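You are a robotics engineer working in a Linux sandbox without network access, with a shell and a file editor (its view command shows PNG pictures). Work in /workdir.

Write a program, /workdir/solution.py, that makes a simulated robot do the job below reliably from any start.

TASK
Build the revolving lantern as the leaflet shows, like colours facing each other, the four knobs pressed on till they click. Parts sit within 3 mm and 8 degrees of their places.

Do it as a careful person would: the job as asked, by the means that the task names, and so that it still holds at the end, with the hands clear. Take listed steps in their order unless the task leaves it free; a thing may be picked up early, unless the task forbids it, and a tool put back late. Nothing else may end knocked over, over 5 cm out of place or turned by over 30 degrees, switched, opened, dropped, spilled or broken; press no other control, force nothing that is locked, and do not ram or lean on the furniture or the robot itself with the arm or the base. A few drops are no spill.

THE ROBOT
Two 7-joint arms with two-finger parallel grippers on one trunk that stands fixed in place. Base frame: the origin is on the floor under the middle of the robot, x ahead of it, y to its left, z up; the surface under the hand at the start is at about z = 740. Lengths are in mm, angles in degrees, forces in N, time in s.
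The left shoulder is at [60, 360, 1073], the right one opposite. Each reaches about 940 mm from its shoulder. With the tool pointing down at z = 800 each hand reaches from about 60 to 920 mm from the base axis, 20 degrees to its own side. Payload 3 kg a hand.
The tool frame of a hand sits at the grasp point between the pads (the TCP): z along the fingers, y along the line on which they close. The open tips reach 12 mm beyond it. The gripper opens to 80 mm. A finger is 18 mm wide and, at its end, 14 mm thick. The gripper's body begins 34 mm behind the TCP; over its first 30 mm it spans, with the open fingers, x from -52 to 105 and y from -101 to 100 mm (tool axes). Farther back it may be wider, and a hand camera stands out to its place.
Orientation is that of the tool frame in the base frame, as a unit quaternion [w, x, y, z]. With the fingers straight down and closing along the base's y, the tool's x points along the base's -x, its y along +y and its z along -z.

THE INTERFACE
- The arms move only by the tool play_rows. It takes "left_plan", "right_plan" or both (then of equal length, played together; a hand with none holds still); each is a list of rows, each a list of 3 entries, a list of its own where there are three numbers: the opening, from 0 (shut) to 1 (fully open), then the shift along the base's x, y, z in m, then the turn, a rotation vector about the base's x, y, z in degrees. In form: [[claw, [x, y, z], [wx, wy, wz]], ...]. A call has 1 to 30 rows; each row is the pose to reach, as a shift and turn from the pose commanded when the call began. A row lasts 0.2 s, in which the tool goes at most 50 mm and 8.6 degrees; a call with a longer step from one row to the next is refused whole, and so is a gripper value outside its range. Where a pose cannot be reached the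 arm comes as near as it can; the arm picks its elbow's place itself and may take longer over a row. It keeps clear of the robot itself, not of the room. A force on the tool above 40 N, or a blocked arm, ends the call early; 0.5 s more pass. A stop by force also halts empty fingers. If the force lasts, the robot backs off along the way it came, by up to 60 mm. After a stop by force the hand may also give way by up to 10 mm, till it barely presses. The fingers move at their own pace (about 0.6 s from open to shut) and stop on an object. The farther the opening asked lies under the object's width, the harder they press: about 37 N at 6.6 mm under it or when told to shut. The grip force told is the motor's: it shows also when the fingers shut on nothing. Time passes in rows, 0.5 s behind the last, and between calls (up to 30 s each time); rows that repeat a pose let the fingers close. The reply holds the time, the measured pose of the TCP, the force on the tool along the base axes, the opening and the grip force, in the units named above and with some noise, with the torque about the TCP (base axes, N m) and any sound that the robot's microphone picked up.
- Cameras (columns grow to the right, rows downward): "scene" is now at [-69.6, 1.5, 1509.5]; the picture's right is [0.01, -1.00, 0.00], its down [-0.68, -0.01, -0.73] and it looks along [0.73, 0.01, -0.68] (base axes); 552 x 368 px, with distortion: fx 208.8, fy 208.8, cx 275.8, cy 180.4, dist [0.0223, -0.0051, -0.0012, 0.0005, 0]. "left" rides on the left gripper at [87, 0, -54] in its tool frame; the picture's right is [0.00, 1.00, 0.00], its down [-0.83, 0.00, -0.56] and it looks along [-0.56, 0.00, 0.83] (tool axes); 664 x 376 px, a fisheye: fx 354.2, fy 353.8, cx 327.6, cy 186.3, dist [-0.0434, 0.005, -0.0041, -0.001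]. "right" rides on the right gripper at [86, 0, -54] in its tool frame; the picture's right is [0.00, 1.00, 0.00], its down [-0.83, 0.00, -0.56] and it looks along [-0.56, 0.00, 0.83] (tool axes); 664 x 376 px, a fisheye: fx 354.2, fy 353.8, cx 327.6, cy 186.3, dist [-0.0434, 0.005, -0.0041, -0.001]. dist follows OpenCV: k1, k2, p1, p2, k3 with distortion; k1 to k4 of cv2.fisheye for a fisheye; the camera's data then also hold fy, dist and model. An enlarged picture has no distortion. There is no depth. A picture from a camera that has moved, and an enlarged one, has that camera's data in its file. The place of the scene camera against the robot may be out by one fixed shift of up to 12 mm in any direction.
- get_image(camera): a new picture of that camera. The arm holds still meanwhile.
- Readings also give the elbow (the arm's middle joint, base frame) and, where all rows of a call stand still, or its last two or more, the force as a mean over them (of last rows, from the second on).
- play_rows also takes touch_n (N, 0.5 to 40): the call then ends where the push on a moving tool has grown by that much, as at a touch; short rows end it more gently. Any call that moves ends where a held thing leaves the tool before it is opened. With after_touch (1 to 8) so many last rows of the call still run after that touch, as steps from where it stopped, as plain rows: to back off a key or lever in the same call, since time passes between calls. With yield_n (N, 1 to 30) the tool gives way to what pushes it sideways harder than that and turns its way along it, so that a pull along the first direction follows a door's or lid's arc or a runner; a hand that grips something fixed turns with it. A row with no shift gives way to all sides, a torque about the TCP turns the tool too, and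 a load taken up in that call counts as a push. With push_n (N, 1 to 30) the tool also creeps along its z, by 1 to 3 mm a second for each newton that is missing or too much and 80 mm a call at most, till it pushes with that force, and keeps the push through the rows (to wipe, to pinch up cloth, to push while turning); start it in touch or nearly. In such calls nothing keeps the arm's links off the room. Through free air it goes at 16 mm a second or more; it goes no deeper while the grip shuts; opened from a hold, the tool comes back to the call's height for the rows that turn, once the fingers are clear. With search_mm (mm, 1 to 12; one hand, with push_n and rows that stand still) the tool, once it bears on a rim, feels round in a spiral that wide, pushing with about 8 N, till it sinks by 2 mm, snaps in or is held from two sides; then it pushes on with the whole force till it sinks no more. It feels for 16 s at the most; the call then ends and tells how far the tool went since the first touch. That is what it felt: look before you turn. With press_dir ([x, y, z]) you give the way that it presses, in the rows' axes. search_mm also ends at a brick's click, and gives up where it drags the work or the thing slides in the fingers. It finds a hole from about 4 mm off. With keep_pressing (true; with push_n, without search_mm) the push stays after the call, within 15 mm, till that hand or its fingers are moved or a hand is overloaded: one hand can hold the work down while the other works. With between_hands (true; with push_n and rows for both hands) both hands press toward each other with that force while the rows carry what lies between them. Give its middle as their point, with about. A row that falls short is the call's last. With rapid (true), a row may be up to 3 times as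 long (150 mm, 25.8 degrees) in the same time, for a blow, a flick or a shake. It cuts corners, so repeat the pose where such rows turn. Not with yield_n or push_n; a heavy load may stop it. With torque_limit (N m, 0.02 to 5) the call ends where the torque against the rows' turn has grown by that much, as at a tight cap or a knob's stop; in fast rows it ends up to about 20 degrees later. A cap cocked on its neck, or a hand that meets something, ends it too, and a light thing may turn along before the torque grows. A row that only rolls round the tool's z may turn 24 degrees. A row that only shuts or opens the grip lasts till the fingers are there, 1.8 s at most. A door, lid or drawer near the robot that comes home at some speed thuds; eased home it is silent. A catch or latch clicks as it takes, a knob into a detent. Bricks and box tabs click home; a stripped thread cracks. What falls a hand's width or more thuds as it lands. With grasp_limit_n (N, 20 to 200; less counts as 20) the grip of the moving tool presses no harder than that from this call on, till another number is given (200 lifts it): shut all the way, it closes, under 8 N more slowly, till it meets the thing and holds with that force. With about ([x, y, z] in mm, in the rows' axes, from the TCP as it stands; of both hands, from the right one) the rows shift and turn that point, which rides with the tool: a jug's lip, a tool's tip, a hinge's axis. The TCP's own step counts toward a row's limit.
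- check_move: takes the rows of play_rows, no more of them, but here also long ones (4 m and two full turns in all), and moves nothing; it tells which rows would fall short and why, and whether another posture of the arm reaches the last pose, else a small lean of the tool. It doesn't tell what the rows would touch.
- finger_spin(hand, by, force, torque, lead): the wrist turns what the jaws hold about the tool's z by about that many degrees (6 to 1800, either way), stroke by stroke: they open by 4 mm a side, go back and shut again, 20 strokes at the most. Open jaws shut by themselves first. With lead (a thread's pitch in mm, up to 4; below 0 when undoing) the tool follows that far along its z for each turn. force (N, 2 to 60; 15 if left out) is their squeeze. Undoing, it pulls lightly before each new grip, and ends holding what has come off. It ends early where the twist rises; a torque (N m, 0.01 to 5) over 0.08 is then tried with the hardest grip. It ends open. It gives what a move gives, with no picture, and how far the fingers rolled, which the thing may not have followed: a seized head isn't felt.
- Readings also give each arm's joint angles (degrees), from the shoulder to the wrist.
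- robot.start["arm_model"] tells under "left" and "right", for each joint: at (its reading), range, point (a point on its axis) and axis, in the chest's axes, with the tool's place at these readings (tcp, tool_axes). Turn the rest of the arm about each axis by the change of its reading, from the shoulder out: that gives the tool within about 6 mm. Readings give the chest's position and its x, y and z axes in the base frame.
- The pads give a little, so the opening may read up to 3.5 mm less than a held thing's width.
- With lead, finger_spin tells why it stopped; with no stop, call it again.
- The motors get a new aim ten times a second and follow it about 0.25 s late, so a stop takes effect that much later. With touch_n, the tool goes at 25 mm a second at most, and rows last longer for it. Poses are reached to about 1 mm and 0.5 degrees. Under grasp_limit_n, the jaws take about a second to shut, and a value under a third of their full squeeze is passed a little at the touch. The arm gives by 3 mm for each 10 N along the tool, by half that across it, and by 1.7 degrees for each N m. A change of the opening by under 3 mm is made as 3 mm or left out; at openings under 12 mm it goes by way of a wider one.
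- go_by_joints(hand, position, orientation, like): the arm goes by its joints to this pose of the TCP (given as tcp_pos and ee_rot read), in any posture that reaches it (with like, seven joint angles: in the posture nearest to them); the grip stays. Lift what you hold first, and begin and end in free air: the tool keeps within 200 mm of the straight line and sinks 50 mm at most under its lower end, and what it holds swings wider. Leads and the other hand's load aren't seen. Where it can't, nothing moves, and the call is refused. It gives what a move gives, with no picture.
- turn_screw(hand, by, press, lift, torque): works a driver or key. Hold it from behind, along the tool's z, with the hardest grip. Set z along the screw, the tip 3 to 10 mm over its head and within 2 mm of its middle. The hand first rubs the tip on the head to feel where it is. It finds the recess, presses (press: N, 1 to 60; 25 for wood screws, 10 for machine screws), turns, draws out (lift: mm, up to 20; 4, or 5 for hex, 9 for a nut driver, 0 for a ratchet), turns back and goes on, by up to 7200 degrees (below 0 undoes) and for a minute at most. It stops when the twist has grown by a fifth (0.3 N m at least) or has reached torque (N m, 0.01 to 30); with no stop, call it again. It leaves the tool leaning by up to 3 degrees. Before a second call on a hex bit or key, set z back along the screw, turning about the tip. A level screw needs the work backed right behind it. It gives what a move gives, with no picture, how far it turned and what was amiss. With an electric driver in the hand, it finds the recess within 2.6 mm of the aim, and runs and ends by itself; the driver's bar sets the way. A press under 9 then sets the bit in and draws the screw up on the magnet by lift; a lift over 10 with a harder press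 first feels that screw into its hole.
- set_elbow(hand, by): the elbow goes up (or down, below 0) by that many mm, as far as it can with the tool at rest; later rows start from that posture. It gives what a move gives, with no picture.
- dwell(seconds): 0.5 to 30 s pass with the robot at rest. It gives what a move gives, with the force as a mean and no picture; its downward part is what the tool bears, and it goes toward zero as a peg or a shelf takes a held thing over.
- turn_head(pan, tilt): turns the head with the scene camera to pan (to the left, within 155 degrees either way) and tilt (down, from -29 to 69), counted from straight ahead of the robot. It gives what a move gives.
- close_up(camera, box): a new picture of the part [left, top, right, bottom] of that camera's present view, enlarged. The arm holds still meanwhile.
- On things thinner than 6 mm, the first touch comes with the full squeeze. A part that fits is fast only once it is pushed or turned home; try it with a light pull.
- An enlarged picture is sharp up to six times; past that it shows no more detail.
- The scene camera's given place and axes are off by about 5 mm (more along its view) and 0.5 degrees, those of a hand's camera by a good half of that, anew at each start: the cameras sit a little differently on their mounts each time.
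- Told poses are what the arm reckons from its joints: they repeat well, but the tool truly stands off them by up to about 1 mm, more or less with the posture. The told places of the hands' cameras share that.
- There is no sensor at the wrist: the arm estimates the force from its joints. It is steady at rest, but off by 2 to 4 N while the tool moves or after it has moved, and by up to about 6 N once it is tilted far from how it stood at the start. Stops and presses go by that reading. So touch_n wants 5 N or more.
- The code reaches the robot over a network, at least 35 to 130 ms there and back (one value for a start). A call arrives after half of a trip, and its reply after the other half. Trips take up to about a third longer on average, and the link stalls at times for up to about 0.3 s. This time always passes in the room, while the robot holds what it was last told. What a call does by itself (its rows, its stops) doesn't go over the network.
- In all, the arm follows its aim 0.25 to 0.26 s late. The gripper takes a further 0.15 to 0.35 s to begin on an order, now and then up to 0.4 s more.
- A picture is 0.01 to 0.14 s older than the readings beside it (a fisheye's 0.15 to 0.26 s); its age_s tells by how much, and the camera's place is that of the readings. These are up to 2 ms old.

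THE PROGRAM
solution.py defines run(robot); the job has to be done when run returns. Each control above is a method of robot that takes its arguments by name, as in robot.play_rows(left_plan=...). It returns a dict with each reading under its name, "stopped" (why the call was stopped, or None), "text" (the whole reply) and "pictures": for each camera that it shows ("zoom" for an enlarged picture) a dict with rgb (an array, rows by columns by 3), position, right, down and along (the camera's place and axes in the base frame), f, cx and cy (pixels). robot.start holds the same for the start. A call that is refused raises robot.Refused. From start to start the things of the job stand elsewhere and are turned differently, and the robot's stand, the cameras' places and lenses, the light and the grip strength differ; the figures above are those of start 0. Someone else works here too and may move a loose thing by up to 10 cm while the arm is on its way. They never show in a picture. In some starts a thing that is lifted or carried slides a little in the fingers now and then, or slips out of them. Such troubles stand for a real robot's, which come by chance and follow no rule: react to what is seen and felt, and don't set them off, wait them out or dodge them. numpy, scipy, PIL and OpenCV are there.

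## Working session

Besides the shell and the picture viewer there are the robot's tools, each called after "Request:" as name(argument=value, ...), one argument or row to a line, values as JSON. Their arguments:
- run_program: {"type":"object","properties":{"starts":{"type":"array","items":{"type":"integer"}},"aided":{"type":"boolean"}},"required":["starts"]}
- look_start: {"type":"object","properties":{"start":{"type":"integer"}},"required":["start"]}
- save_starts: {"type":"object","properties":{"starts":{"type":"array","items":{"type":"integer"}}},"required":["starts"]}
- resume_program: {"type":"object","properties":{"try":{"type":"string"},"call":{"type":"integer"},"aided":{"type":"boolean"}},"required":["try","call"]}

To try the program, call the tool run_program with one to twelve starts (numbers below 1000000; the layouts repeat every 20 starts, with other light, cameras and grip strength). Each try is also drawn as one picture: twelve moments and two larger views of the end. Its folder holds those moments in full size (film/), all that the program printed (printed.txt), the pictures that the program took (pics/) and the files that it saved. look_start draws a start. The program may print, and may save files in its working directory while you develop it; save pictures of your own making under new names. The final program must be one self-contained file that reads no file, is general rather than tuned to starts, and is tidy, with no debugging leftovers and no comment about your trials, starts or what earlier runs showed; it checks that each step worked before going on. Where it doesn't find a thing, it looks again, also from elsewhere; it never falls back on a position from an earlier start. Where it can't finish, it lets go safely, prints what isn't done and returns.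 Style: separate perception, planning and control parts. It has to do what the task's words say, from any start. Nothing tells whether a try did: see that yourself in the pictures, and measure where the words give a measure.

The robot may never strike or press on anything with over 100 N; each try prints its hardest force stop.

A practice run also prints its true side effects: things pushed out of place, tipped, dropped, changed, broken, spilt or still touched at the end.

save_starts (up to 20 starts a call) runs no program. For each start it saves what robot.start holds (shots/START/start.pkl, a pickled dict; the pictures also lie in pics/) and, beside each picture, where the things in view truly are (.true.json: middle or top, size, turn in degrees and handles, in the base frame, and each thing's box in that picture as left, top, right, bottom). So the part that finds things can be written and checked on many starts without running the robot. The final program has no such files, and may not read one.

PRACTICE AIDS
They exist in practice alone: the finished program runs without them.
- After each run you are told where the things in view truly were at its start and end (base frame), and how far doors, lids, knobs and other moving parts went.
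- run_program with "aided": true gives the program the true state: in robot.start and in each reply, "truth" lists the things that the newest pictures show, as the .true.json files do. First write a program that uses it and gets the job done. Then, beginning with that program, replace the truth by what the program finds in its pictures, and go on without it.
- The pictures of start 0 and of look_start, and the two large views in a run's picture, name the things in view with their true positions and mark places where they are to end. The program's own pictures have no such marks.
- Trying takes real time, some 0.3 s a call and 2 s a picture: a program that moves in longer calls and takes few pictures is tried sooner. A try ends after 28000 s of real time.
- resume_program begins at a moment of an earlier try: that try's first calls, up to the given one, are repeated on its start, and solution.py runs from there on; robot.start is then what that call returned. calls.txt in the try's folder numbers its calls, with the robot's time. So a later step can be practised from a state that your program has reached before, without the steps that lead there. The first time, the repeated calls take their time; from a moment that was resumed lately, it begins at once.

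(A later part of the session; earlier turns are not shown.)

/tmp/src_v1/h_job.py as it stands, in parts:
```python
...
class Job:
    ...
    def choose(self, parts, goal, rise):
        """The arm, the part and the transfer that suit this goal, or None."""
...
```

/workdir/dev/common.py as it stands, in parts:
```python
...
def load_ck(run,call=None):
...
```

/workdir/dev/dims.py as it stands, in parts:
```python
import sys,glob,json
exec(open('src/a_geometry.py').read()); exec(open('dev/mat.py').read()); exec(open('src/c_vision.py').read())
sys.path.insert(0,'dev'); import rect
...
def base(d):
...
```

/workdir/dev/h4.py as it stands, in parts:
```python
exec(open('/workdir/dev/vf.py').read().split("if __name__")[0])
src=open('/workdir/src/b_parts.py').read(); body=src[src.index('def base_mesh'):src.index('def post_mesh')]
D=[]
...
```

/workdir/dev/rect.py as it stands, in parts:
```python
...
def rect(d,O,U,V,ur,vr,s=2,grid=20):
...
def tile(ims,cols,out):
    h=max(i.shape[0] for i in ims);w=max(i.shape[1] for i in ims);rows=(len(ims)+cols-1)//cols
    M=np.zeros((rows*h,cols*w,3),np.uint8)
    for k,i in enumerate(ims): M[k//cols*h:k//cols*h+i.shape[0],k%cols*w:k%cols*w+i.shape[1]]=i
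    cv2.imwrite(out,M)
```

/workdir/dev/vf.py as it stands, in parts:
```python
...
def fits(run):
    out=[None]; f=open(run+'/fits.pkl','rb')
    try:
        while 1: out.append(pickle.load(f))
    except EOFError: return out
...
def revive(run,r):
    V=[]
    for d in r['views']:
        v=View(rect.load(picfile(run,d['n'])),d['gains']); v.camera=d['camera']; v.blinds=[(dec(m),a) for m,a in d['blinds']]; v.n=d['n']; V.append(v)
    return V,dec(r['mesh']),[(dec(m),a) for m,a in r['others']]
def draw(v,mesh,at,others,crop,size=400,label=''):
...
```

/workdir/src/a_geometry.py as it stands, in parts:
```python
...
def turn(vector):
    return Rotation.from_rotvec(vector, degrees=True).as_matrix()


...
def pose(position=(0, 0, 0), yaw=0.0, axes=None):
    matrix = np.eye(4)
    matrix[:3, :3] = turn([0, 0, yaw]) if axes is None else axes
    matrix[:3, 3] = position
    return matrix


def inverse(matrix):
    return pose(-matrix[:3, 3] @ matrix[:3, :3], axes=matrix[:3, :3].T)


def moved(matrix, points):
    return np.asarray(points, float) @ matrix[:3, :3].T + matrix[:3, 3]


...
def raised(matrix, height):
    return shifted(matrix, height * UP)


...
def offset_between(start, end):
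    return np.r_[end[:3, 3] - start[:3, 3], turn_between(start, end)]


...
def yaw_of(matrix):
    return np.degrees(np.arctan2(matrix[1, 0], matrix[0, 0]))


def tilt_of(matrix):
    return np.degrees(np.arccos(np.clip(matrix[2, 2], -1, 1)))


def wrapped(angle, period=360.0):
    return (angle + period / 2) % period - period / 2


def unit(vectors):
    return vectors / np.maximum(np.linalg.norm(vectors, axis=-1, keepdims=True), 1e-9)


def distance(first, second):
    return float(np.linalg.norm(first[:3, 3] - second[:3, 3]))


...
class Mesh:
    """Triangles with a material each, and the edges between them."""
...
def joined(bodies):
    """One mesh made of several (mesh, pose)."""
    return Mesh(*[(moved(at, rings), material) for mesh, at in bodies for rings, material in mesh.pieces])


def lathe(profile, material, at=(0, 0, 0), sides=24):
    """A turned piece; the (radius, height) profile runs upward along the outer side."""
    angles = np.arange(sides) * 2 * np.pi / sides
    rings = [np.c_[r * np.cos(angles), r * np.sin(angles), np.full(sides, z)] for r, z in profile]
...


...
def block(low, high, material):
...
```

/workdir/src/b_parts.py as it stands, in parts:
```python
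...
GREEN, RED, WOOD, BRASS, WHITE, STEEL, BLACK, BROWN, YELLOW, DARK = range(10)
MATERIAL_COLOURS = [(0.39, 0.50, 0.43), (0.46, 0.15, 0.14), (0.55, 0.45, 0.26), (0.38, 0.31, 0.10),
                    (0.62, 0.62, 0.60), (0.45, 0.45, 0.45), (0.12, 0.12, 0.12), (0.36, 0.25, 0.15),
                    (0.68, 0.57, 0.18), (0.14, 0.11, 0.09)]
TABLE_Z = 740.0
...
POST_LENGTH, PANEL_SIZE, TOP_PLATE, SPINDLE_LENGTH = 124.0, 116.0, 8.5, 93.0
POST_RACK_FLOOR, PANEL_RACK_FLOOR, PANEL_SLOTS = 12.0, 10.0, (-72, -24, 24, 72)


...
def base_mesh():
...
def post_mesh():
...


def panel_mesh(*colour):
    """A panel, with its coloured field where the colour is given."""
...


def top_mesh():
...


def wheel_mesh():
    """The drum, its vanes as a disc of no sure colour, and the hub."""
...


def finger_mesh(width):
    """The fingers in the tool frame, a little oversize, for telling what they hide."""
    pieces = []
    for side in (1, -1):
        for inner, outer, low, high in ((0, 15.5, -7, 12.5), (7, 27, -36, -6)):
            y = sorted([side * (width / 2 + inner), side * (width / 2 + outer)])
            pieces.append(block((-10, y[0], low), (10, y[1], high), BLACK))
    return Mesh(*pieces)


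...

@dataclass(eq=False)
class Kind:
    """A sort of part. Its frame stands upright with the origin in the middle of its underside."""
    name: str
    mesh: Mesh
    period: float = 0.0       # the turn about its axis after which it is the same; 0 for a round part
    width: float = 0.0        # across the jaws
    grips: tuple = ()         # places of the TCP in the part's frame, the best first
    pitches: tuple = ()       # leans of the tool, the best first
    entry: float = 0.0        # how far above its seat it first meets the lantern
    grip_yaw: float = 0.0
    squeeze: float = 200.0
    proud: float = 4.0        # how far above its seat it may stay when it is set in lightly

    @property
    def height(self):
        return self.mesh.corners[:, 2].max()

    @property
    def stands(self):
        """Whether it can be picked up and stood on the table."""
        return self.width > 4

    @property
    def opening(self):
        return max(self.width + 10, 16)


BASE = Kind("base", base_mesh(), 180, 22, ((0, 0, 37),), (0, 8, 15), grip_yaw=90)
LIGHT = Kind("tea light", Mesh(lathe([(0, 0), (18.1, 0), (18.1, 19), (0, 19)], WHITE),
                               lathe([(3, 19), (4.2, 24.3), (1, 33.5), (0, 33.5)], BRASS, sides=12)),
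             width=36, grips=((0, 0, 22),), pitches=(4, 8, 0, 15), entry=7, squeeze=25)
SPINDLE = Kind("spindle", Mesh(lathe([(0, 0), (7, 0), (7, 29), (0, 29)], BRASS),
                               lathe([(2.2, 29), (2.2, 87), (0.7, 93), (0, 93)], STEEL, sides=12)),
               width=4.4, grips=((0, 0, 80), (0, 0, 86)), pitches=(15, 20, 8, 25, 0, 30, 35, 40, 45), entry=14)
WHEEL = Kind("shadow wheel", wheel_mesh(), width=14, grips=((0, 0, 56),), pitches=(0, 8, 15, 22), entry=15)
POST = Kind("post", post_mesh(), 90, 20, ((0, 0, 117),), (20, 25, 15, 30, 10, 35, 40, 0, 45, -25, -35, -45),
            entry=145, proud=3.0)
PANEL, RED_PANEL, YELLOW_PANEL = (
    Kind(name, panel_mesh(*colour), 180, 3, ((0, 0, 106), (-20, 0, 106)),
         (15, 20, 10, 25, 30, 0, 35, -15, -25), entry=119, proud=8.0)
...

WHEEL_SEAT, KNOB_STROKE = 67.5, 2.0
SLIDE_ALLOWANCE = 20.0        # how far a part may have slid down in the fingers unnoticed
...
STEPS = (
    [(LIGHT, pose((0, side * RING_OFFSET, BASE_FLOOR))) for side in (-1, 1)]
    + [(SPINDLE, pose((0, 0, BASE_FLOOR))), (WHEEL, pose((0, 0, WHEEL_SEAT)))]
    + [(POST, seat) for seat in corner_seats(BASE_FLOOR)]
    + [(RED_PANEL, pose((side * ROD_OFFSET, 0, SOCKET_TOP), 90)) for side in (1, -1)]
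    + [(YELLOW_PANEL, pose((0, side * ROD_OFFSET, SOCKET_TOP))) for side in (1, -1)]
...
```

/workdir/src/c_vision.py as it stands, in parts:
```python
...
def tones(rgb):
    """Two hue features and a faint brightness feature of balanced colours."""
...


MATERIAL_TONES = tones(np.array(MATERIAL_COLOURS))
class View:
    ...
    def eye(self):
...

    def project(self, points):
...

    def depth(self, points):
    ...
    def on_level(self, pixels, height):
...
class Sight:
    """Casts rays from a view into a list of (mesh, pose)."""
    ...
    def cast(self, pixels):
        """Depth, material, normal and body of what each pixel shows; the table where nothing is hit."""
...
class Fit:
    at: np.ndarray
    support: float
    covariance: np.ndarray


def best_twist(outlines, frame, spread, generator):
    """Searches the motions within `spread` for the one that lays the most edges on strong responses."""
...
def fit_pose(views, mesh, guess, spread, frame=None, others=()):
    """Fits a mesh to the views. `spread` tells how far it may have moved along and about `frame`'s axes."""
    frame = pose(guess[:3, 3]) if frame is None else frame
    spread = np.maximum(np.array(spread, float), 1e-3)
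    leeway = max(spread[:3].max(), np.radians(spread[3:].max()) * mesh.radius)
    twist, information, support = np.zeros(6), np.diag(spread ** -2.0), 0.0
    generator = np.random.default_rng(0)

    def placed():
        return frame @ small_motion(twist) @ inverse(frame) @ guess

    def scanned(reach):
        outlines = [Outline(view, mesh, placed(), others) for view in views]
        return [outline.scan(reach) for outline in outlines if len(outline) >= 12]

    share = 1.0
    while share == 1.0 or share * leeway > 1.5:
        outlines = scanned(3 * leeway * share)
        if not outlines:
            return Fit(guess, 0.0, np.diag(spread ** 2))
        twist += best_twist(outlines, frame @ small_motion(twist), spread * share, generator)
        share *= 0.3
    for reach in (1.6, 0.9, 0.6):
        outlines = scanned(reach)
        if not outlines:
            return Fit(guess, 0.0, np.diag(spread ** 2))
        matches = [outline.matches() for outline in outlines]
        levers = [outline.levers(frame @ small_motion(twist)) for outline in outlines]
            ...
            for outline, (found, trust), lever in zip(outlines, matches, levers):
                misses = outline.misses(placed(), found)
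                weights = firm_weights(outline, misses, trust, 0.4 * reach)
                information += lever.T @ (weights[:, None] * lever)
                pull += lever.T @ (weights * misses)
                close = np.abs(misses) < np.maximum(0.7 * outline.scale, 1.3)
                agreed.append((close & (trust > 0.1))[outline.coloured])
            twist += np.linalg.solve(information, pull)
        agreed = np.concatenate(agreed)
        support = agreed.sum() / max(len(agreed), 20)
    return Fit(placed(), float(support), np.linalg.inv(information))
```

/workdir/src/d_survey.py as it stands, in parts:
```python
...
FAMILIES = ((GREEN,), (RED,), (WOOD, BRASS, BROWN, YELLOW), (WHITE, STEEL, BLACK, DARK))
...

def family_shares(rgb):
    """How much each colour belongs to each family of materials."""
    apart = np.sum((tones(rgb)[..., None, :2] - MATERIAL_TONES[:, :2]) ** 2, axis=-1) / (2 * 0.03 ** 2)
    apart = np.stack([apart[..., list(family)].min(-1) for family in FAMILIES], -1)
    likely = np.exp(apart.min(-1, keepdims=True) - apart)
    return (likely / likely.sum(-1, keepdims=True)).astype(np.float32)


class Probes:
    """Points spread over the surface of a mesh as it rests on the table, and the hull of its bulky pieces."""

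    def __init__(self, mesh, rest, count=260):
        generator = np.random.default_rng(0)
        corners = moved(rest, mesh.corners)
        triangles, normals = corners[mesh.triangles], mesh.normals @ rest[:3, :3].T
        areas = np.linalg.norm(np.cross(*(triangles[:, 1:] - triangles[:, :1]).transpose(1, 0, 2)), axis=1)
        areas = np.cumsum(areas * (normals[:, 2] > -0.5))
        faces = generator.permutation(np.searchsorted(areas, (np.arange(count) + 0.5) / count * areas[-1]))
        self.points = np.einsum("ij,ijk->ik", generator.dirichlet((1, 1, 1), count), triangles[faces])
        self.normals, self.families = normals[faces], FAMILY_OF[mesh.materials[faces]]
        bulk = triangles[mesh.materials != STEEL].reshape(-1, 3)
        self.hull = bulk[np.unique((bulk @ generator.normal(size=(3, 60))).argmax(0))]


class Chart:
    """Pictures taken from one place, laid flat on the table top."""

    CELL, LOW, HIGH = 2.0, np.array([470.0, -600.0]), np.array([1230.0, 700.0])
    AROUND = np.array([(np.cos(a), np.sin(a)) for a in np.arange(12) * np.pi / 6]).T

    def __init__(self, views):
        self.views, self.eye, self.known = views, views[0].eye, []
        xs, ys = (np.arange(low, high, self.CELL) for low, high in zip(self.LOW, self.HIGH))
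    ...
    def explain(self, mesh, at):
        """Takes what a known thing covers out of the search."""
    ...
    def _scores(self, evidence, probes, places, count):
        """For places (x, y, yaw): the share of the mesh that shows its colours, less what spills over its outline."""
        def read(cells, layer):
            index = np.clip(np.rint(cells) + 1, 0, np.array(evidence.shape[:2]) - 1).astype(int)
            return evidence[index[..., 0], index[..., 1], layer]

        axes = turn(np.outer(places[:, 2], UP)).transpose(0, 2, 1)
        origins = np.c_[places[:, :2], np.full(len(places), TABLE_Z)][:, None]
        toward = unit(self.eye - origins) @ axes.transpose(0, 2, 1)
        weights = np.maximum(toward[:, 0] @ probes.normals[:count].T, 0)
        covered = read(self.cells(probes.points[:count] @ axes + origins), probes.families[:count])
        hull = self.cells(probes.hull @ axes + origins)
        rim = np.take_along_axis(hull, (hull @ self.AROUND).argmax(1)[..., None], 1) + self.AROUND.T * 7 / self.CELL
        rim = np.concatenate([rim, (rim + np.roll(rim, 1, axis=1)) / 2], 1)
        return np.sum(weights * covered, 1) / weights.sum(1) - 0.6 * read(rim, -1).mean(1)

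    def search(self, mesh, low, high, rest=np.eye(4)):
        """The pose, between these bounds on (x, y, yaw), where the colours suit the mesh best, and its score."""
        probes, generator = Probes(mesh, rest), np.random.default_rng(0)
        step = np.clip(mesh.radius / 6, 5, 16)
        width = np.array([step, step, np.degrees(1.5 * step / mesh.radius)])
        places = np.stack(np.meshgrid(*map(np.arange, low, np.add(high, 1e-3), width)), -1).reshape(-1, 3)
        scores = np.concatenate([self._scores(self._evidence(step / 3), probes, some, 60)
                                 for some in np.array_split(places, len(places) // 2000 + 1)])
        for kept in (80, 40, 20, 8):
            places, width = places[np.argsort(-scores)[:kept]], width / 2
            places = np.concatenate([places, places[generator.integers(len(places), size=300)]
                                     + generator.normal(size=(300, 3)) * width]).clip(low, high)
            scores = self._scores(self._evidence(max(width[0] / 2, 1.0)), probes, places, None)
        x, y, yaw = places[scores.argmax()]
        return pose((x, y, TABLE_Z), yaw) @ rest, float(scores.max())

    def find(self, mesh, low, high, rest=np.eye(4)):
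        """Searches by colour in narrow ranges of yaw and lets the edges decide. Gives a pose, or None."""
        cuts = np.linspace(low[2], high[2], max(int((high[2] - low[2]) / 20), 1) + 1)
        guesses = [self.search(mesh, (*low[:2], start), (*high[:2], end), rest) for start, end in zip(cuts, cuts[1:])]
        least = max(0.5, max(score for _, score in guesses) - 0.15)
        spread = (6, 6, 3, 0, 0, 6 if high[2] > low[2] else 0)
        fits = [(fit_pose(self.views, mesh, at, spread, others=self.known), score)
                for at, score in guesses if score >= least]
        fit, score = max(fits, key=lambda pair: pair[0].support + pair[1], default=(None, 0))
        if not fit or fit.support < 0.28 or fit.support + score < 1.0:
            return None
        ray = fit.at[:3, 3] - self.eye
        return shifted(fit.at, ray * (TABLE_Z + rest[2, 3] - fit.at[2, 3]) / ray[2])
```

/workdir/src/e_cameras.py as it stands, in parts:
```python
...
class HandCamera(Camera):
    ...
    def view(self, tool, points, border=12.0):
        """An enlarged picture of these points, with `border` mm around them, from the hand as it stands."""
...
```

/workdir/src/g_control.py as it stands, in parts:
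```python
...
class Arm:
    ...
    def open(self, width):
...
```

View /tmp/m.png

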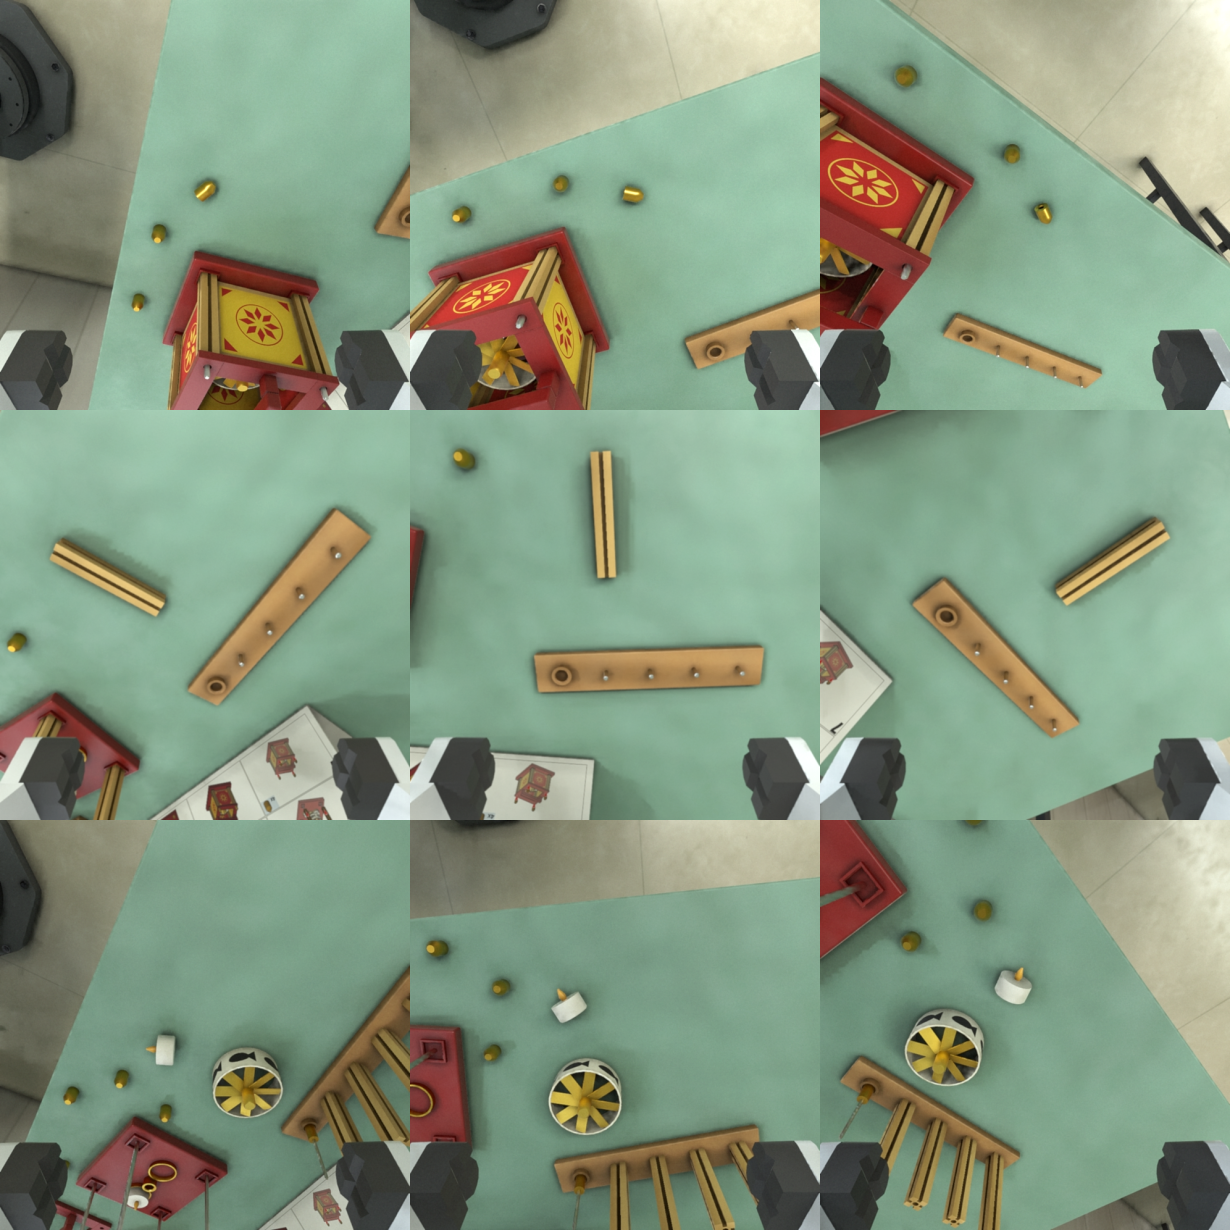

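```bash
cd /workdir && cat > dev/d2.py <<'E'
exec(open('/workdir/dev/vf.py').read().split("if __name__")[0])
run='/workdir/runs/023_start16'; F=fits(run); V,m,o=revive(run,F[-1]); job=load_ck('023_start16'); rack=job.bench.fixtures[0]
f=fit_pose(V[:3],rack.kind.mesh,rack.at,(3,3,1,0,0,1)); print(f.support,offset_between(rack.at,f.at))
for v in V[:3]:
    g=fit_pose([v],rack.kind.mesh,f.at,(3,3,.1,0,0,1)); print(g.support,offset_between(f.at,g.at))
ims=[]
for v in V[:3]:
    p=moved(f.at,(0,-54,22)); c=v.project(p); s=400/(60*v.focal/v.depth(p)); A=np.array([[s,0,200-s*c[0]],[0,s,200-s*c[1]]])
    im=cv2.warpAffine((v.rgb[:,:,::-1]*330).clip(0,255).astype(np.uint8),A,(400,400),flags=cv2.INTER_CUBIC)
    for z in (12,22,32,42): cv2.circle(im,tuple(np.rint(A@[*v.project(moved(f.at,(0,-54,z))),1]).astype(int)),2,(255,0,0),-1)
    ims.append(im)
rect.tile(ims,3,'/tmp/m.png')
E
python3 dev/d2.py
```

```text
0.8327272727272728 [-0.67 -1.99 -0.89  0.    0.   -0.42]
0.9243986254295533 [-0.27 -0.04 -0.02 -0.    0.    0.07]
0.7888888888888889 [-0.08 -0.   -0.01 -0.    0.    0.03]
0.8674242424242424 [ 0.34 -2.43 -0.01  0.    0.    0.01]
```

View /tmp/m.png

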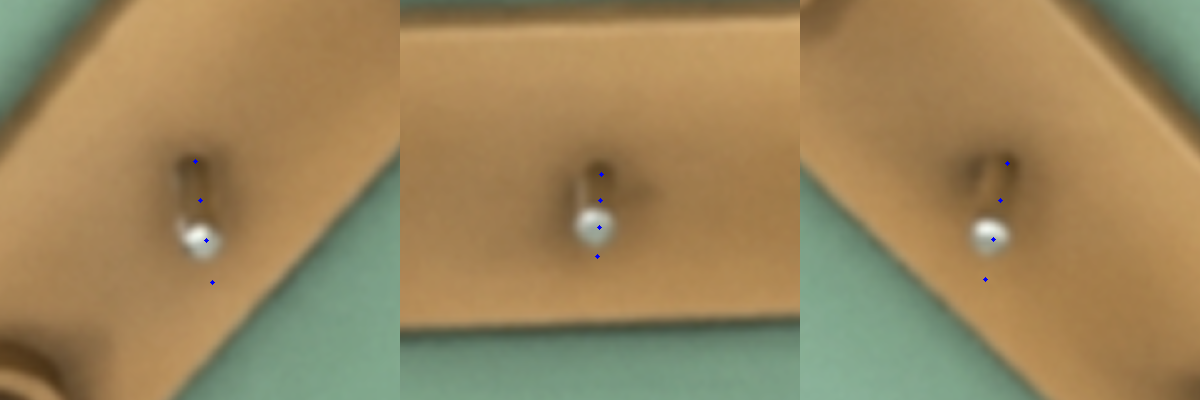

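```bash
cd /workdir && cp -r src /tmp/src_023 && python3 - <<'E'
import re
def sub(path, old, new, count=1):
    s=open(path).read()
    assert s.count(old)>=1, (path, old)
    open(path,'w').write(s.replace(old,new,count))

# ---------------- geometry
sub('src/a_geometry.py', '''def wrapped(angle''', '''def bearing_of(vector):
    return np.degrees(np.arctan2(vector[1], vector[0]))


def leaning(angle):
    return pose(axes=turn([0, angle, 0]))


def levelled(matrix):
    """The pose rolled about its own z till its y lies level."""
    return pose(matrix[:3, 3], bearing_of(matrix[:3, 2])) @ leaning(tilt_of(matrix))


def wrapped(angle''')
sub('src/a_geometry.py', '''    return np.degrees(np.arctan2(matrix[1, 0], matrix[0, 0]))
''', '''    return bearing_of(matrix[:3, 0])
''')

# ---------------- parts
p='src/b_parts.py'
sub(p, '''POST_RACK_FLOOR, PANEL_RACK_FLOOR, PANEL_SLOTS = 12.0, 10.0, (-72, -24, 24, 72)
''', '''POST_RACK_FLOOR, POST_PINS, SPINDLE_CUP = 12.0, (-54, 0, 54, 108), -108
PANEL_RACK_FLOOR, PANEL_SLOTS = 10.0, (-72, -24, 24, 72)
''')
sub(p, '''def finger_mesh(width):''', '''def post_rack_mesh():
    cup = lathe([(11.5, POST_RACK_FLOOR), (11.5, 22), (8.5, 22), (8.5, POST_RACK_FLOOR)], BROWN, (0, SPINDLE_CUP, 0))
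    pins = [lathe([(3, POST_RACK_FLOOR), (3, 32), (0, 32)], STEEL, (0, y, 0), 8) for y in POST_PINS]
    return Mesh(block((-25, -138, 0), (25, 138, POST_RACK_FLOOR), BROWN), cup, *pins)


def panel_rack_mesh():
    walls = [block((-45, slot + y - 2.5, PANEL_RACK_FLOOR), (45, slot + y + 2.5, 33), BROWN)
             for slot in PANEL_SLOTS for y in (4.7, -4.7)]
    return Mesh(block((-45, -95, 0), (45, 95, PANEL_RACK_FLOOR), BROWN), *walls)


def finger_mesh(width):''')
s=open(p).read()
a=s.index('@dataclass(eq=False)\nclass Kind'); b=s.index('WHEEL_SEAT, KNOB_STROKE')
s=s[:a]+'''@dataclass(eq=False)
class Kind:
    """A sort of part. Its frame stands upright with the origin in the middle of its underside."""
    name: str
    mesh: Mesh
    period: float = 0.0       # the turn about its axis after which it is the same; 0 for a round part
    width: float = 0.0        # across the jaws
    grips: tuple = ()         # places of the TCP in the part's frame, the best first
    pitches: tuple = ()       # leans of the tool, the best first
    entry: float = 0.0        # how far above its seat it first meets the lantern
    grip_yaw: float = 0.0
    squeeze: float = 200.0
    proud: float = 4.0        # how far above its seat it may stay when it is set in lightly
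    stations: tuple = ()      # (height, width) of the places where it is taken when it has fallen over
    rights: float = 0.0       # the lean from which it safely settles upright by itself

    @property
    def height(self):
        return self.mesh.corners[:, 2].max()

    @property
    def span(self):
        """How far it reaches out from its axis."""
        return np.linalg.norm(self.mesh.corners[:, :2], axis=1).max()

    @property
    def stands(self):
        """Whether it can be picked up and stood on the table."""
        return self.width > 4

    @property
    def opening(self):
        return max(self.width + 10, 16)

    def end_for_end(self, at):
        return at @ pose(self.mesh.centre) @ leaning(180) @ pose(-self.mesh.centre)

    def resting(self, at):
        """The pose moved up or down till the part touches the table."""
        return raised(at, TABLE_Z - moved(at, self.mesh.corners)[:, 2].min())


BASE = Kind("base", base_mesh(), 180, 22, ((0, 0, 37),), (0, 8, 15), grip_yaw=90)
LIGHT = Kind("tea light", Mesh(lathe([(0, 0), (18.1, 0), (18.1, 19), (0, 19)], WHITE),
                               lathe([(3, 19), (4.2, 24.3), (1, 33.5), (0, 33.5)], BRASS, sides=12)),
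             width=36, grips=((0, 0, 22),), pitches=(4, 8, 0, 15), entry=7, squeeze=25,
             stations=((17, 36), (10, 36)), rights=30)
SPINDLE = Kind("spindle", Mesh(lathe([(0, 0), (7, 0), (7, 29), (0, 29)], BRASS),
                               lathe([(2.2, 29), (2.2, 87), (0.7, 93), (0, 93)], STEEL, sides=12)),
               width=4.4, grips=((0, 0, 80), (0, 0, 86)), pitches=(15, 20, 8, 25, 0, 30, 35, 40, 45), entry=14,
               stations=((62, 4.4), (80, 4.4), (48, 4.4), (18, 14)))
WHEEL = Kind("shadow wheel", wheel_mesh(), width=14, grips=((0, 0, 56),), pitches=(0, 8, 15, 22), entry=15,
             stations=((56, 14),), rights=20)
POST = Kind("post", post_mesh(), 90, 20, ((0, 0, 117),), (20, 25, 15, 30, 10, 35, 40, 0, 45, -25, -35, -45),
            entry=145, proud=3.0, stations=((100, 20), (116, 20), (80, 20), (62, 20)))
PANEL, RED_PANEL, YELLOW_PANEL = (
    Kind(name, panel_mesh(*colour), 180, 3, ((0, 0, 106), (-20, 0, 106)),
         (15, 20, 10, 25, 30, 0, 35, -15, -25), entry=119, proud=8.0)
    for name, *colour in (("panel",), ("red panel", RED), ("yellow panel", YELLOW)))
PANELS = (RED_PANEL, YELLOW_PANEL)
TOP = Kind("top", top_mesh(), 180, 13.6, ((0, 0, 39),), (0, 10, 20, 30, -10, -20), entry=21, grip_yaw=90)
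KNOB = Kind("knob", Mesh(lathe([(0, 0), (8.5, 0), (8.5, 17.2), (4, 23), (0, 23)], BRASS)),
            width=17, grips=((0, 0, 18),), pitches=(0, 10, 20, -15, 27, -28), entry=12.5,
            stations=((16, 17), (9, 17)), rights=22)
POST_RACK = Kind("post rack", post_rack_mesh(), 360)
PANEL_RACK = Kind("panel rack", panel_rack_mesh(), 180)
LEAFLET = Kind("leaflet", Mesh(*[block((9.4 * k, -230, 17.6 * k), (9.4 * k + 10, 230, 17.6 * k + 17.6), WHITE)
                                 for k in range(15)]), 360)
LEAFLET_FOOT = Mesh(block((0, -214, 0), (1, 214, 40), WHITE), block((-30, -214, 0), (0, 214, 0.1), GREEN))
PATTERNED = [kind.mesh for kind in (LEAFLET, WHEEL, PANEL, *PANELS)]

RACK_CONTENTS = {
    POST_RACK: [(SPINDLE, pose((0, SPINDLE_CUP, POST_RACK_FLOOR)))]
    + [(POST, pose((0, y, POST_RACK_FLOOR))) for y in POST_PINS],
    PANEL_RACK: [(PANEL, pose((0, y, PANEL_RACK_FLOOR))) for y in PANEL_SLOTS]}

'''+s[b:]
a=s.index('@dataclass(eq=False)\nclass Thing')
s=s[:a]+'''def sits_at(kind, at, seat, slack=4.0):
    """Whether a part at `at` is in this seat, as far as its own symmetry lets one tell."""
    local = inverse(seat) @ at
    twist = wrapped(yaw_of(local), kind.period) if kind.period else 0
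    return np.linalg.norm(local[:3, 3]) < slack and tilt_of(local) < 6 and abs(twist) < 10


@dataclass(eq=False)
class Thing:
    """A thing, with the pose where it was last known to be."""
    kind: Kind
    at: np.ndarray = field(default_factory=pose)
    lost: bool = False        # it has to be found again among the things that stand on the table
    astray: bool = False      # it may lie anyhow and on anything
    held: bool = False
    rack: object = None       # the rack that it stands in
    misses: int = 0           # how often in a row something went wrong with it
    checked: bool = False     # of a built part: it was seen in its place
    clicked: bool = False

    @property
    def body(self):
        return self.kind.mesh, self.at

    @property
    def fallen(self):
        return tilt_of(self.at) > 8

    @property
    def top(self):
        return moved(self.at, self.kind.mesh.corners)[:, 2].max()


class Bench:
    """What is believed to stand where. The poses of the built parts are kept in the base's frame."""

    def __init__(self):
        self.base, self.built = Thing(BASE), []
        self.fixtures = [Thing(kind) for kind in (POST_RACK, PANEL_RACK, LEAFLET)]
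        self.loose = [Thing(kind) for kind in (TOP, WHEEL, LIGHT, LIGHT, KNOB, KNOB, KNOB, KNOB)]
        self.loose += [Thing(kind, at, rack=rack)
                       for rack in self.fixtures for kind, at in RACK_CONTENTS.get(rack.kind, [])]

    def pending(self):
        """The leaflet's steps that are still to do, in their order."""
        return [(kind, seat) for kind, seat in STEPS
                if not any(part.kind is kind and distance(part.at, seat) < 10 for part in self.built)]

    def due(self):
        """The kind of part that comes next, and its free seats."""
        pending = self.pending()
        return pending[0][0], [seat for kind, seat in pending if kind is pending[0][0]]

    def at_rest(self):
        """The loose parts whose places are known."""
        return [part for part in self.loose if not (part.held or part.astray)]

    def on_table(self):
        """The things that stand upright on the table by themselves, the large ones first."""
        things = self.fixtures + [part for part in self.at_rest()
                                  if not (part.rack or part.fallen) and part.at[2, 3] < TABLE_Z + 1]
        return [self.base] + sorted(things, key=lambda thing: (thing.kind is LEAFLET) - thing.kind.mesh.radius)

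    def missing(self):
        return [thing for thing in self.on_table() if thing.lost]

    def laden(self, thing):
        """The mesh of a thing together with the parts that stand on it."""
        riders = [part.body for part in self.built] if thing is self.base else [
            (part.kind.mesh, inverse(thing.at) @ part.at) for part in self.at_rest() if part.rack is thing]
        return joined([(thing.kind.mesh, pose())] + riders) if riders else thing.kind.mesh

    def relocate(self, thing, at):
        for part in self.loose:
            if part.rack is thing:
                part.at = at @ inverse(thing.at) @ part.at
        thing.at, thing.lost = at, False

    def build(self, part, seat, **state):
        self.loose.remove(part)
        self.built.append(Thing(part.kind, seat, **state))

    def settle(self, part, at):
        """Files a stray part that was found at `at`: as built, as racked, or as standing or lying about."""
        kind = part.kind
        if kind in (POST, *PANELS) and at[2, 2] < 0:
            at = kind.end_for_end(at)
        part.at, part.rack, part.astray, part.lost = at, None, False, False
        for wanted, seat in self.pending():
            if wanted is kind and sits_at(kind, at, self.base.at @ seat):
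                return self.build(part, seat, checked=True)
        for rack in self.fixtures:
            for wanted, slot in RACK_CONTENTS.get(rack.kind, []):
                if wanted.height == kind.height and distance(at, rack.at @ slot) < 8 and not part.fallen:
                    part.at, part.rack = raised(at, (rack.at @ slot)[2, 3] - at[2, 3]), rack
                    return None
        for tilt, rest in ((0, pose(at[:3, 3], yaw_of(at))), (90, lying(at))):
            if abs(tilt_of(at) - tilt) < 300 / (kind.height + 10) and distance(kind.resting(rest), rest) < 3:
                part.at = kind.resting(rest)
        return None

    def imagine(self, site=None, gone=(), new=(), built=()):
        """The bench as it would be after some changes."""
        other = copy.copy(self)
        other.base = self.base if site is None else Thing(BASE, site)
        other.loose = [part for part in self.loose if part not in gone] + list(new)
        other.built = self.built + list(built)
        return other

    def lantern(self, without=None):
        parts = [part for part in self.built if part is not without]
        return [self.base.body] + [(part.kind.mesh, self.base.at @ part.at) for part in parts]

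    def surroundings(self, without=None):
        return [thing.body for thing in self.fixtures + self.at_rest() if thing is not without]

    def bodies(self, without=None):
        return self.lantern(without) + self.surroundings(without)
'''
open(p,'w').write(s)
sub('src/a_geometry.py', '''def wrapped(angle''', '''def lying(matrix):
    """The pose with its z and y level, its z pointing the same way as before."""
    return pose(matrix[:3, 3], bearing_of(matrix[:3, 2])) @ leaning(90)


def wrapped(angle''')

# ---------------- vision: count of points
p='src/c_vision.py'
sub(p, '''    support: float
    covariance: np.ndarray
''', '''    covariance: np.ndarray
    support: float = 0.0      # the share of the telling edge points that were found where they should be
    count: int = 0            # how many such points the views should show
''')
sub(p, 'return Fit(guess, 0.0, np.diag(spread ** 2))','return Fit(guess, np.diag(spread ** 2))',2)
sub(p, '''    twist, information, support = np.zeros(6), np.diag(spread ** -2.0), 0.0
    generator = np.random.default_rng(0)
''','''    twist, generator = np.zeros(6), np.random.default_rng(0)
''')
sub(p, '''        agreed = np.concatenate(agreed)
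        support = agreed.sum() / max(len(agreed), 20)
    return Fit(placed(), float(support), np.linalg.inv(information))
''','''    agreed = np.concatenate(agreed)
    return Fit(placed(), np.linalg.inv(information), float(agreed.sum() / max(len(agreed), 20)), len(agreed))
''')

# ---------------- survey: drop the resting pose, add the finder
p='src/d_survey.py'
s=open(p).read()
a=s.index('class Probes'); b=s.index('class Chart')
s=s[:a]+'''class Probes:
    """Points spread over the surface of a mesh, without its underside if it stands, and the hull of its bulk."""

    def __init__(self, mesh, count=260, standing=True):
        generator = np.random.default_rng(0)
        triangles = mesh.corners[mesh.triangles]
        areas = np.linalg.norm(np.cross(*(triangles[:, 1:] - triangles[:, :1]).transpose(1, 0, 2)), axis=1)
        areas = np.cumsum(areas * ((mesh.normals[:, 2] > -0.5) | (not standing)))
        faces = generator.permutation(np.searchsorted(areas, (np.arange(count) + 0.5) / count * areas[-1]))
        self.points = np.einsum("ij,ijk->ik", generator.dirichlet((1, 1, 1), count), triangles[faces])
        self.normals, self.materials = mesh.normals[faces], mesh.materials[faces]
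        bulk = triangles[mesh.materials != STEEL].reshape(-1, 3)
        self.hull = bulk[np.unique((bulk @ generator.normal(size=(3, 60))).argmax(0))]


'''+s[b:]
s=s.replace('probes.families[:count])','FAMILY_OF[probes.materials[:count]])')
s=s.replace('def search(self, mesh, low, high, rest=np.eye(4)):','def search(self, mesh, low, high):').replace('Probes(mesh, rest), np','Probes(mesh), np')
s=s.replace('return pose((x, y, TABLE_Z), yaw) @ rest, float','return pose((x, y, TABLE_Z), yaw), float').replace('def find(self, mesh, low, high, rest=np.eye(4)):','def find(self, mesh, low, high):')
s=s.replace('(*high[:2], end), rest) for','(*high[:2], end)) for').replace('(TABLE_Z + rest[2, 3] - fit.at[2, 3])','(TABLE_Z - fit.at[2, 3])')
s=s.replace('''def family_shares(rgb):
    """How much each colour belongs to each family of materials."""
    apart = np.sum((tones(rgb)[..., None, :2] - MATERIAL_TONES[:, :2]) ** 2, axis=-1) / (2 * 0.03 ** 2)
    apart = np.stack([apart[..., list(family)].min(-1) for family in FAMILIES], -1)
    likely = np.exp(apart.min(-1, keepdims=True) - apart)
    return (likely / likely.sum(-1, keepdims=True)).astype(np.float32)
''','''def material_likeness(rgb):
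    """How like each material the colours are; 1 for the likest."""
    apart = np.sum((tones(rgb)[..., None, :2] - MATERIAL_TONES[:, :2]) ** 2, axis=-1) / (2 * 0.03 ** 2)
    return np.exp(apart.min(-1, keepdims=True) - apart).astype(np.float32)


def family_shares(rgb):
    """How much each colour belongs to each family of materials."""
    likeness = material_likeness(rgb)
    likeness = np.stack([likeness[..., list(family)].max(-1) for family in FAMILIES], -1)
    return likeness / likeness.sum(-1, keepdims=True)
''')
s+='''

class Oddity:
    """For each material, how much better it explains each spot of a view than what is known to be there."""

    STEP = 2

    def __init__(self, view, bodies):
        self.view = view
        shape = view.size // self.STEP
        grid = np.stack(np.meshgrid(*[(np.arange(n) + 0.5) * self.STEP - 0.5 for n in shape]), -1)
        bodies = bodies + view.blinds
        sight = Sight(view, bodies)
        self.depth, material, _, owner = map(np.array, zip(*[sight.cast(row) for row in grid]))
        self.scale = view.focal / self.STEP / view.depth(view.on_level(view.size / 2, TABLE_Z))
        ground = view.on_level(grid, TABLE_Z)[..., :2]
        unsure = np.isin(owner, [k for k, (mesh, _) in enumerate(bodies) if mesh in PATTERNED])
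        unsure |= np.isin(material, (STEEL, BLACK))
        unsure |= (owner < 0) & np.any((ground < Chart.LOW + 25) | (ground > Chart.HIGH), -1)
        likeness = material_likeness(cv2.resize(view.rgb, tuple(shape), interpolation=cv2.INTER_AREA))
        expected = np.stack([self._widened(material == k) for k in range(len(MATERIAL_COLOURS))], -1)
        usual = (likeness * expected).max(-1, keepdims=True)
        self.values = (1 - usual) * (1 + likeness) / 2 - np.maximum(usual - likeness, 0) / 2
        self.values[self._widened(unsure)] = 0

    def _widened(self, mask):
        return ndimage.maximum_filter(mask, 2 * int(3 * self.scale + 0.5) + 1)

    def blur(self, length):
        self.blurred = cv2.GaussianBlur(self.values, (0, 0), max(length * self.scale, 0.5))

    def read(self, points, materials):
        """The blurred evidence for points of these materials; 0 for points that are hidden or out of view."""
        cells = np.floor((self.view.project(points) + 0.5) / self.STEP).astype(int)
        inside = cells.clip(0, np.array(self.depth.shape[::-1]) - 1)
        column, row = inside[..., 0], inside[..., 1]
        seen = np.all(cells == inside, -1) & (self.view.depth(points) < self.depth[row, column] + 4)
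        return self.blurred[row, column, materials] * seen


class Hunt:
    """Finds a part that may lie anyhow, by what several views show that the known things do not explain."""

    def __init__(self, views, bodies, kind):
        self.views, self.bodies, self.kind = views, bodies, kind
        self.maps = [Oddity(view, bodies) for view in views]
        self.probes = Probes(kind.mesh, 300, standing=False)
        self.generator = np.random.default_rng(0)

    def _blur(self, length):
        for oddity in self.maps:
            oddity.blur(length)

    def _scores(self, centres, axes, count=None):
        probes, inverses = self.probes, axes.transpose(0, 2, 1)
        points = (probes.points[:count] - self.kind.mesh.centre) @ inverses + centres[:, None]
        normals, scores = probes.normals[:count] @ inverses, []
        for oddity in self.maps:
            weights = np.maximum(np.einsum("ijk,ik->ij", normals, unit(oddity.view.eye - centres)), 0)
            scores.append(np.sum(weights * oddity.read(points, probes.materials[:count]), 1) / weights.sum(1))
        return np.mean(scores, axis=0) - np.maximum(TABLE_Z - 1.5 - points[..., 2].min(1), 0) / 20

    def _first_guesses(self, middle, reach, count=6000):
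        """Poses all round the oddest places; many of them lie flat or stand upright."""
        ticks, generator = np.arange(-reach, reach, 6.0), self.generator
        places = np.stack(np.meshgrid(middle[0] + ticks, middle[1] + ticks, TABLE_Z + np.arange(8, 200, 8.0)), -1)
        places, commonest = places.reshape(-1, 3), np.bincount(self.probes.materials).argmax()
        values = np.mean([oddity.read(places, commonest) for oddity in self.maps], axis=0)
        places = places[np.argsort(-values)[:400]][generator.integers(400, size=count)]
        tilts = np.choose(generator.integers(4, size=count),
                          (0, 90, 90, np.degrees(np.arccos(generator.uniform(-1, 1, count)))))
        angles = np.c_[generator.uniform(0, 360, count), tilts, generator.uniform(0, 360, count)]
        axes = Rotation.from_euler("ZYZ", angles, degrees=True).as_matrix()
        return places + axes[:, :, 2] * generator.uniform(-0.4, 0.4, (count, 1)) * self.kind.height, axes

    def _climb(self, centres, axes, widths):
        """Breeds the best poses in ever finer steps; gives the winner."""
        for width, kept in widths:
            self._blur(width / 2)
            best = np.argsort(-self._scores(centres, axes, 120))[:kept]
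            parents = np.r_[best, best[self.generator.integers(len(best), size=1200)]]
            steps = self.generator.normal(size=(len(parents), 6)) * width * (np.arange(len(parents)) >= kept)[:, None]
            centres = centres[parents] + steps[:, :3]
            axes = turn(np.degrees(steps[:, 3:] / self.kind.mesh.radius)) @ axes[parents]
        best = self._scores(centres, axes).argmax()
        return pose(centres[best], axes=axes[best]) @ pose(-self.kind.mesh.centre)

    def judge(self, guess, play=3.0):
        """Lets the edges refine a guess; gives the fit and how well edges and colours together bear it out."""
        swing = np.degrees(play / self.kind.mesh.radius)
        spread = (play, play, play, swing, swing, 3 * swing if self.kind.period else 0)
        fit = fit_pose(self.views, self.kind.mesh, guess, spread, guess @ pose(self.kind.mesh.centre), self.bodies)
        self._blur(0)
        return fit, fit.support + self._scores(moved(fit.at, [self.kind.mesh.centre]), fit.at[None, :3, :3])[0]

    def near(self, guess):
        """The best of several ways in which the part could lie just about there, as `judge` gives it."""
        kind, guesses = self.kind, [guess]
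        for start in (guess, kind.end_for_end(guess)):
            found = self._climb(moved(start, [kind.mesh.centre]), start[None, :3, :3], ((3, 30), (2, 20), (1, 10)))
            guesses += [levelled(found), levelled(found) @ pose(yaw=45)] if kind is POST else [found]
        return max(map(self.judge, guesses), key=lambda verdict: verdict[1])

    def about(self, middle, reach=260.0):
        """Where the part most likely is within `reach` of a place, as `judge` gives it."""
        self._blur(3)
        return self.near(self._climb(*self._first_guesses(middle, reach), ((6, 200), (4, 100), (3, 50), (2, 25))))
'''
open(p,'w').write(s)
E
cat > dev/d3.py <<'E'
exec(open('/workdir/dev/vf.py').read().split("if __name__")[0])
ims=[]
for s in (7,14,15,16,6,20):
    run=f'/workdir/runs/023_start{s}'; F=fits(run); V,m,o=revive(run,F[-1]); V=V[:3]; job=load_ck(f'023_start{s}')
    kind=globals()[F[-1]['mesh']]; b=job.bench
    t=time.time(); h=Hunt(V,b.bodies(),kind); t1=time.time()-t; fit,score=h.about(F[-1]['guess'][:3,3]); c=moved(fit.at,kind.mesh.centre)
    print(s,kind.name,c,'tilt %.0f dir %.0f sup %.2f score %.2f n %d'%(tilt_of(fit.at),bearing_of(fit.at[:3,2]),fit.support,score-fit.support,fit.count),'%.0f %.0fs'%(t1,time.time()-t))
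    f2,s2=h.judge(kind.end_for_end(fit.at)); print('    flipped %.2f %.2f'%(f2.support,s2-f2.support))
    h2=Hunt(V,b.bodies()+[(kind.mesh,fit.at)],kind); f3,s3=h2.about(F[-1]['guess'][:3,3]); print('    next best',moved(f3.at,kind.mesh.centre),'%.2f %.2f'%(f3.support,s3-f3.support))
    ims+=[draw(v,kind.mesh,fit.at,b.bodies(),True,200) for v in V]
rect.tile(ims,6,'/tmp/m.png')
E
OMP_NUM_THREADS=1 python3 dev/d3.py
```

```text
7 knob [602.38 203.06 753.7 ] tilt 25 dir -147 sup 0.69 score 0.82 n 94 2 3s
    flipped 0.64 0.73
    next best [506.74 318.95 747.39] 0.00 0.42
14 knob [576.22 -15.88 748.76] tilt 90 dir 26 sup 0.75 score 0.71 n 144 2 3s
    flipped 0.76 0.69
    next best [ 586.36 -251.78  765.32] 0.23 0.21
15 post [829.31 252.84 814.34] tilt 0 dir 127 sup 0.83 score 0.73 n 340 1 4s
    flipped 0.83 0.73
    next best [814.87 228.41 752.89] 0.54 -0.08
16 post [669.31 335.48 750.54] tilt 90 dir 1 sup 0.99 score 0.93 n 516 1 4s
    flipped 0.99 0.93
    next best [826.78 449.56 753.07] 0.89 0.45
6 tea light [503.8 423.  758.3] tilt 85 dir -180 sup 0.50 score 0.76 n 854 1 3s
    flipped 0.00 0.27
    next best [504.01 339.65 757.87] 0.45 0.73
20 tea light [507.15 475.63 758.71] tilt 83 dir 180 sup 0.78 score 0.83 n 846 1 3s
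    flipped 0.00 0.36
    next best [507.21 400.41 758.95] 0.24 0.81
```

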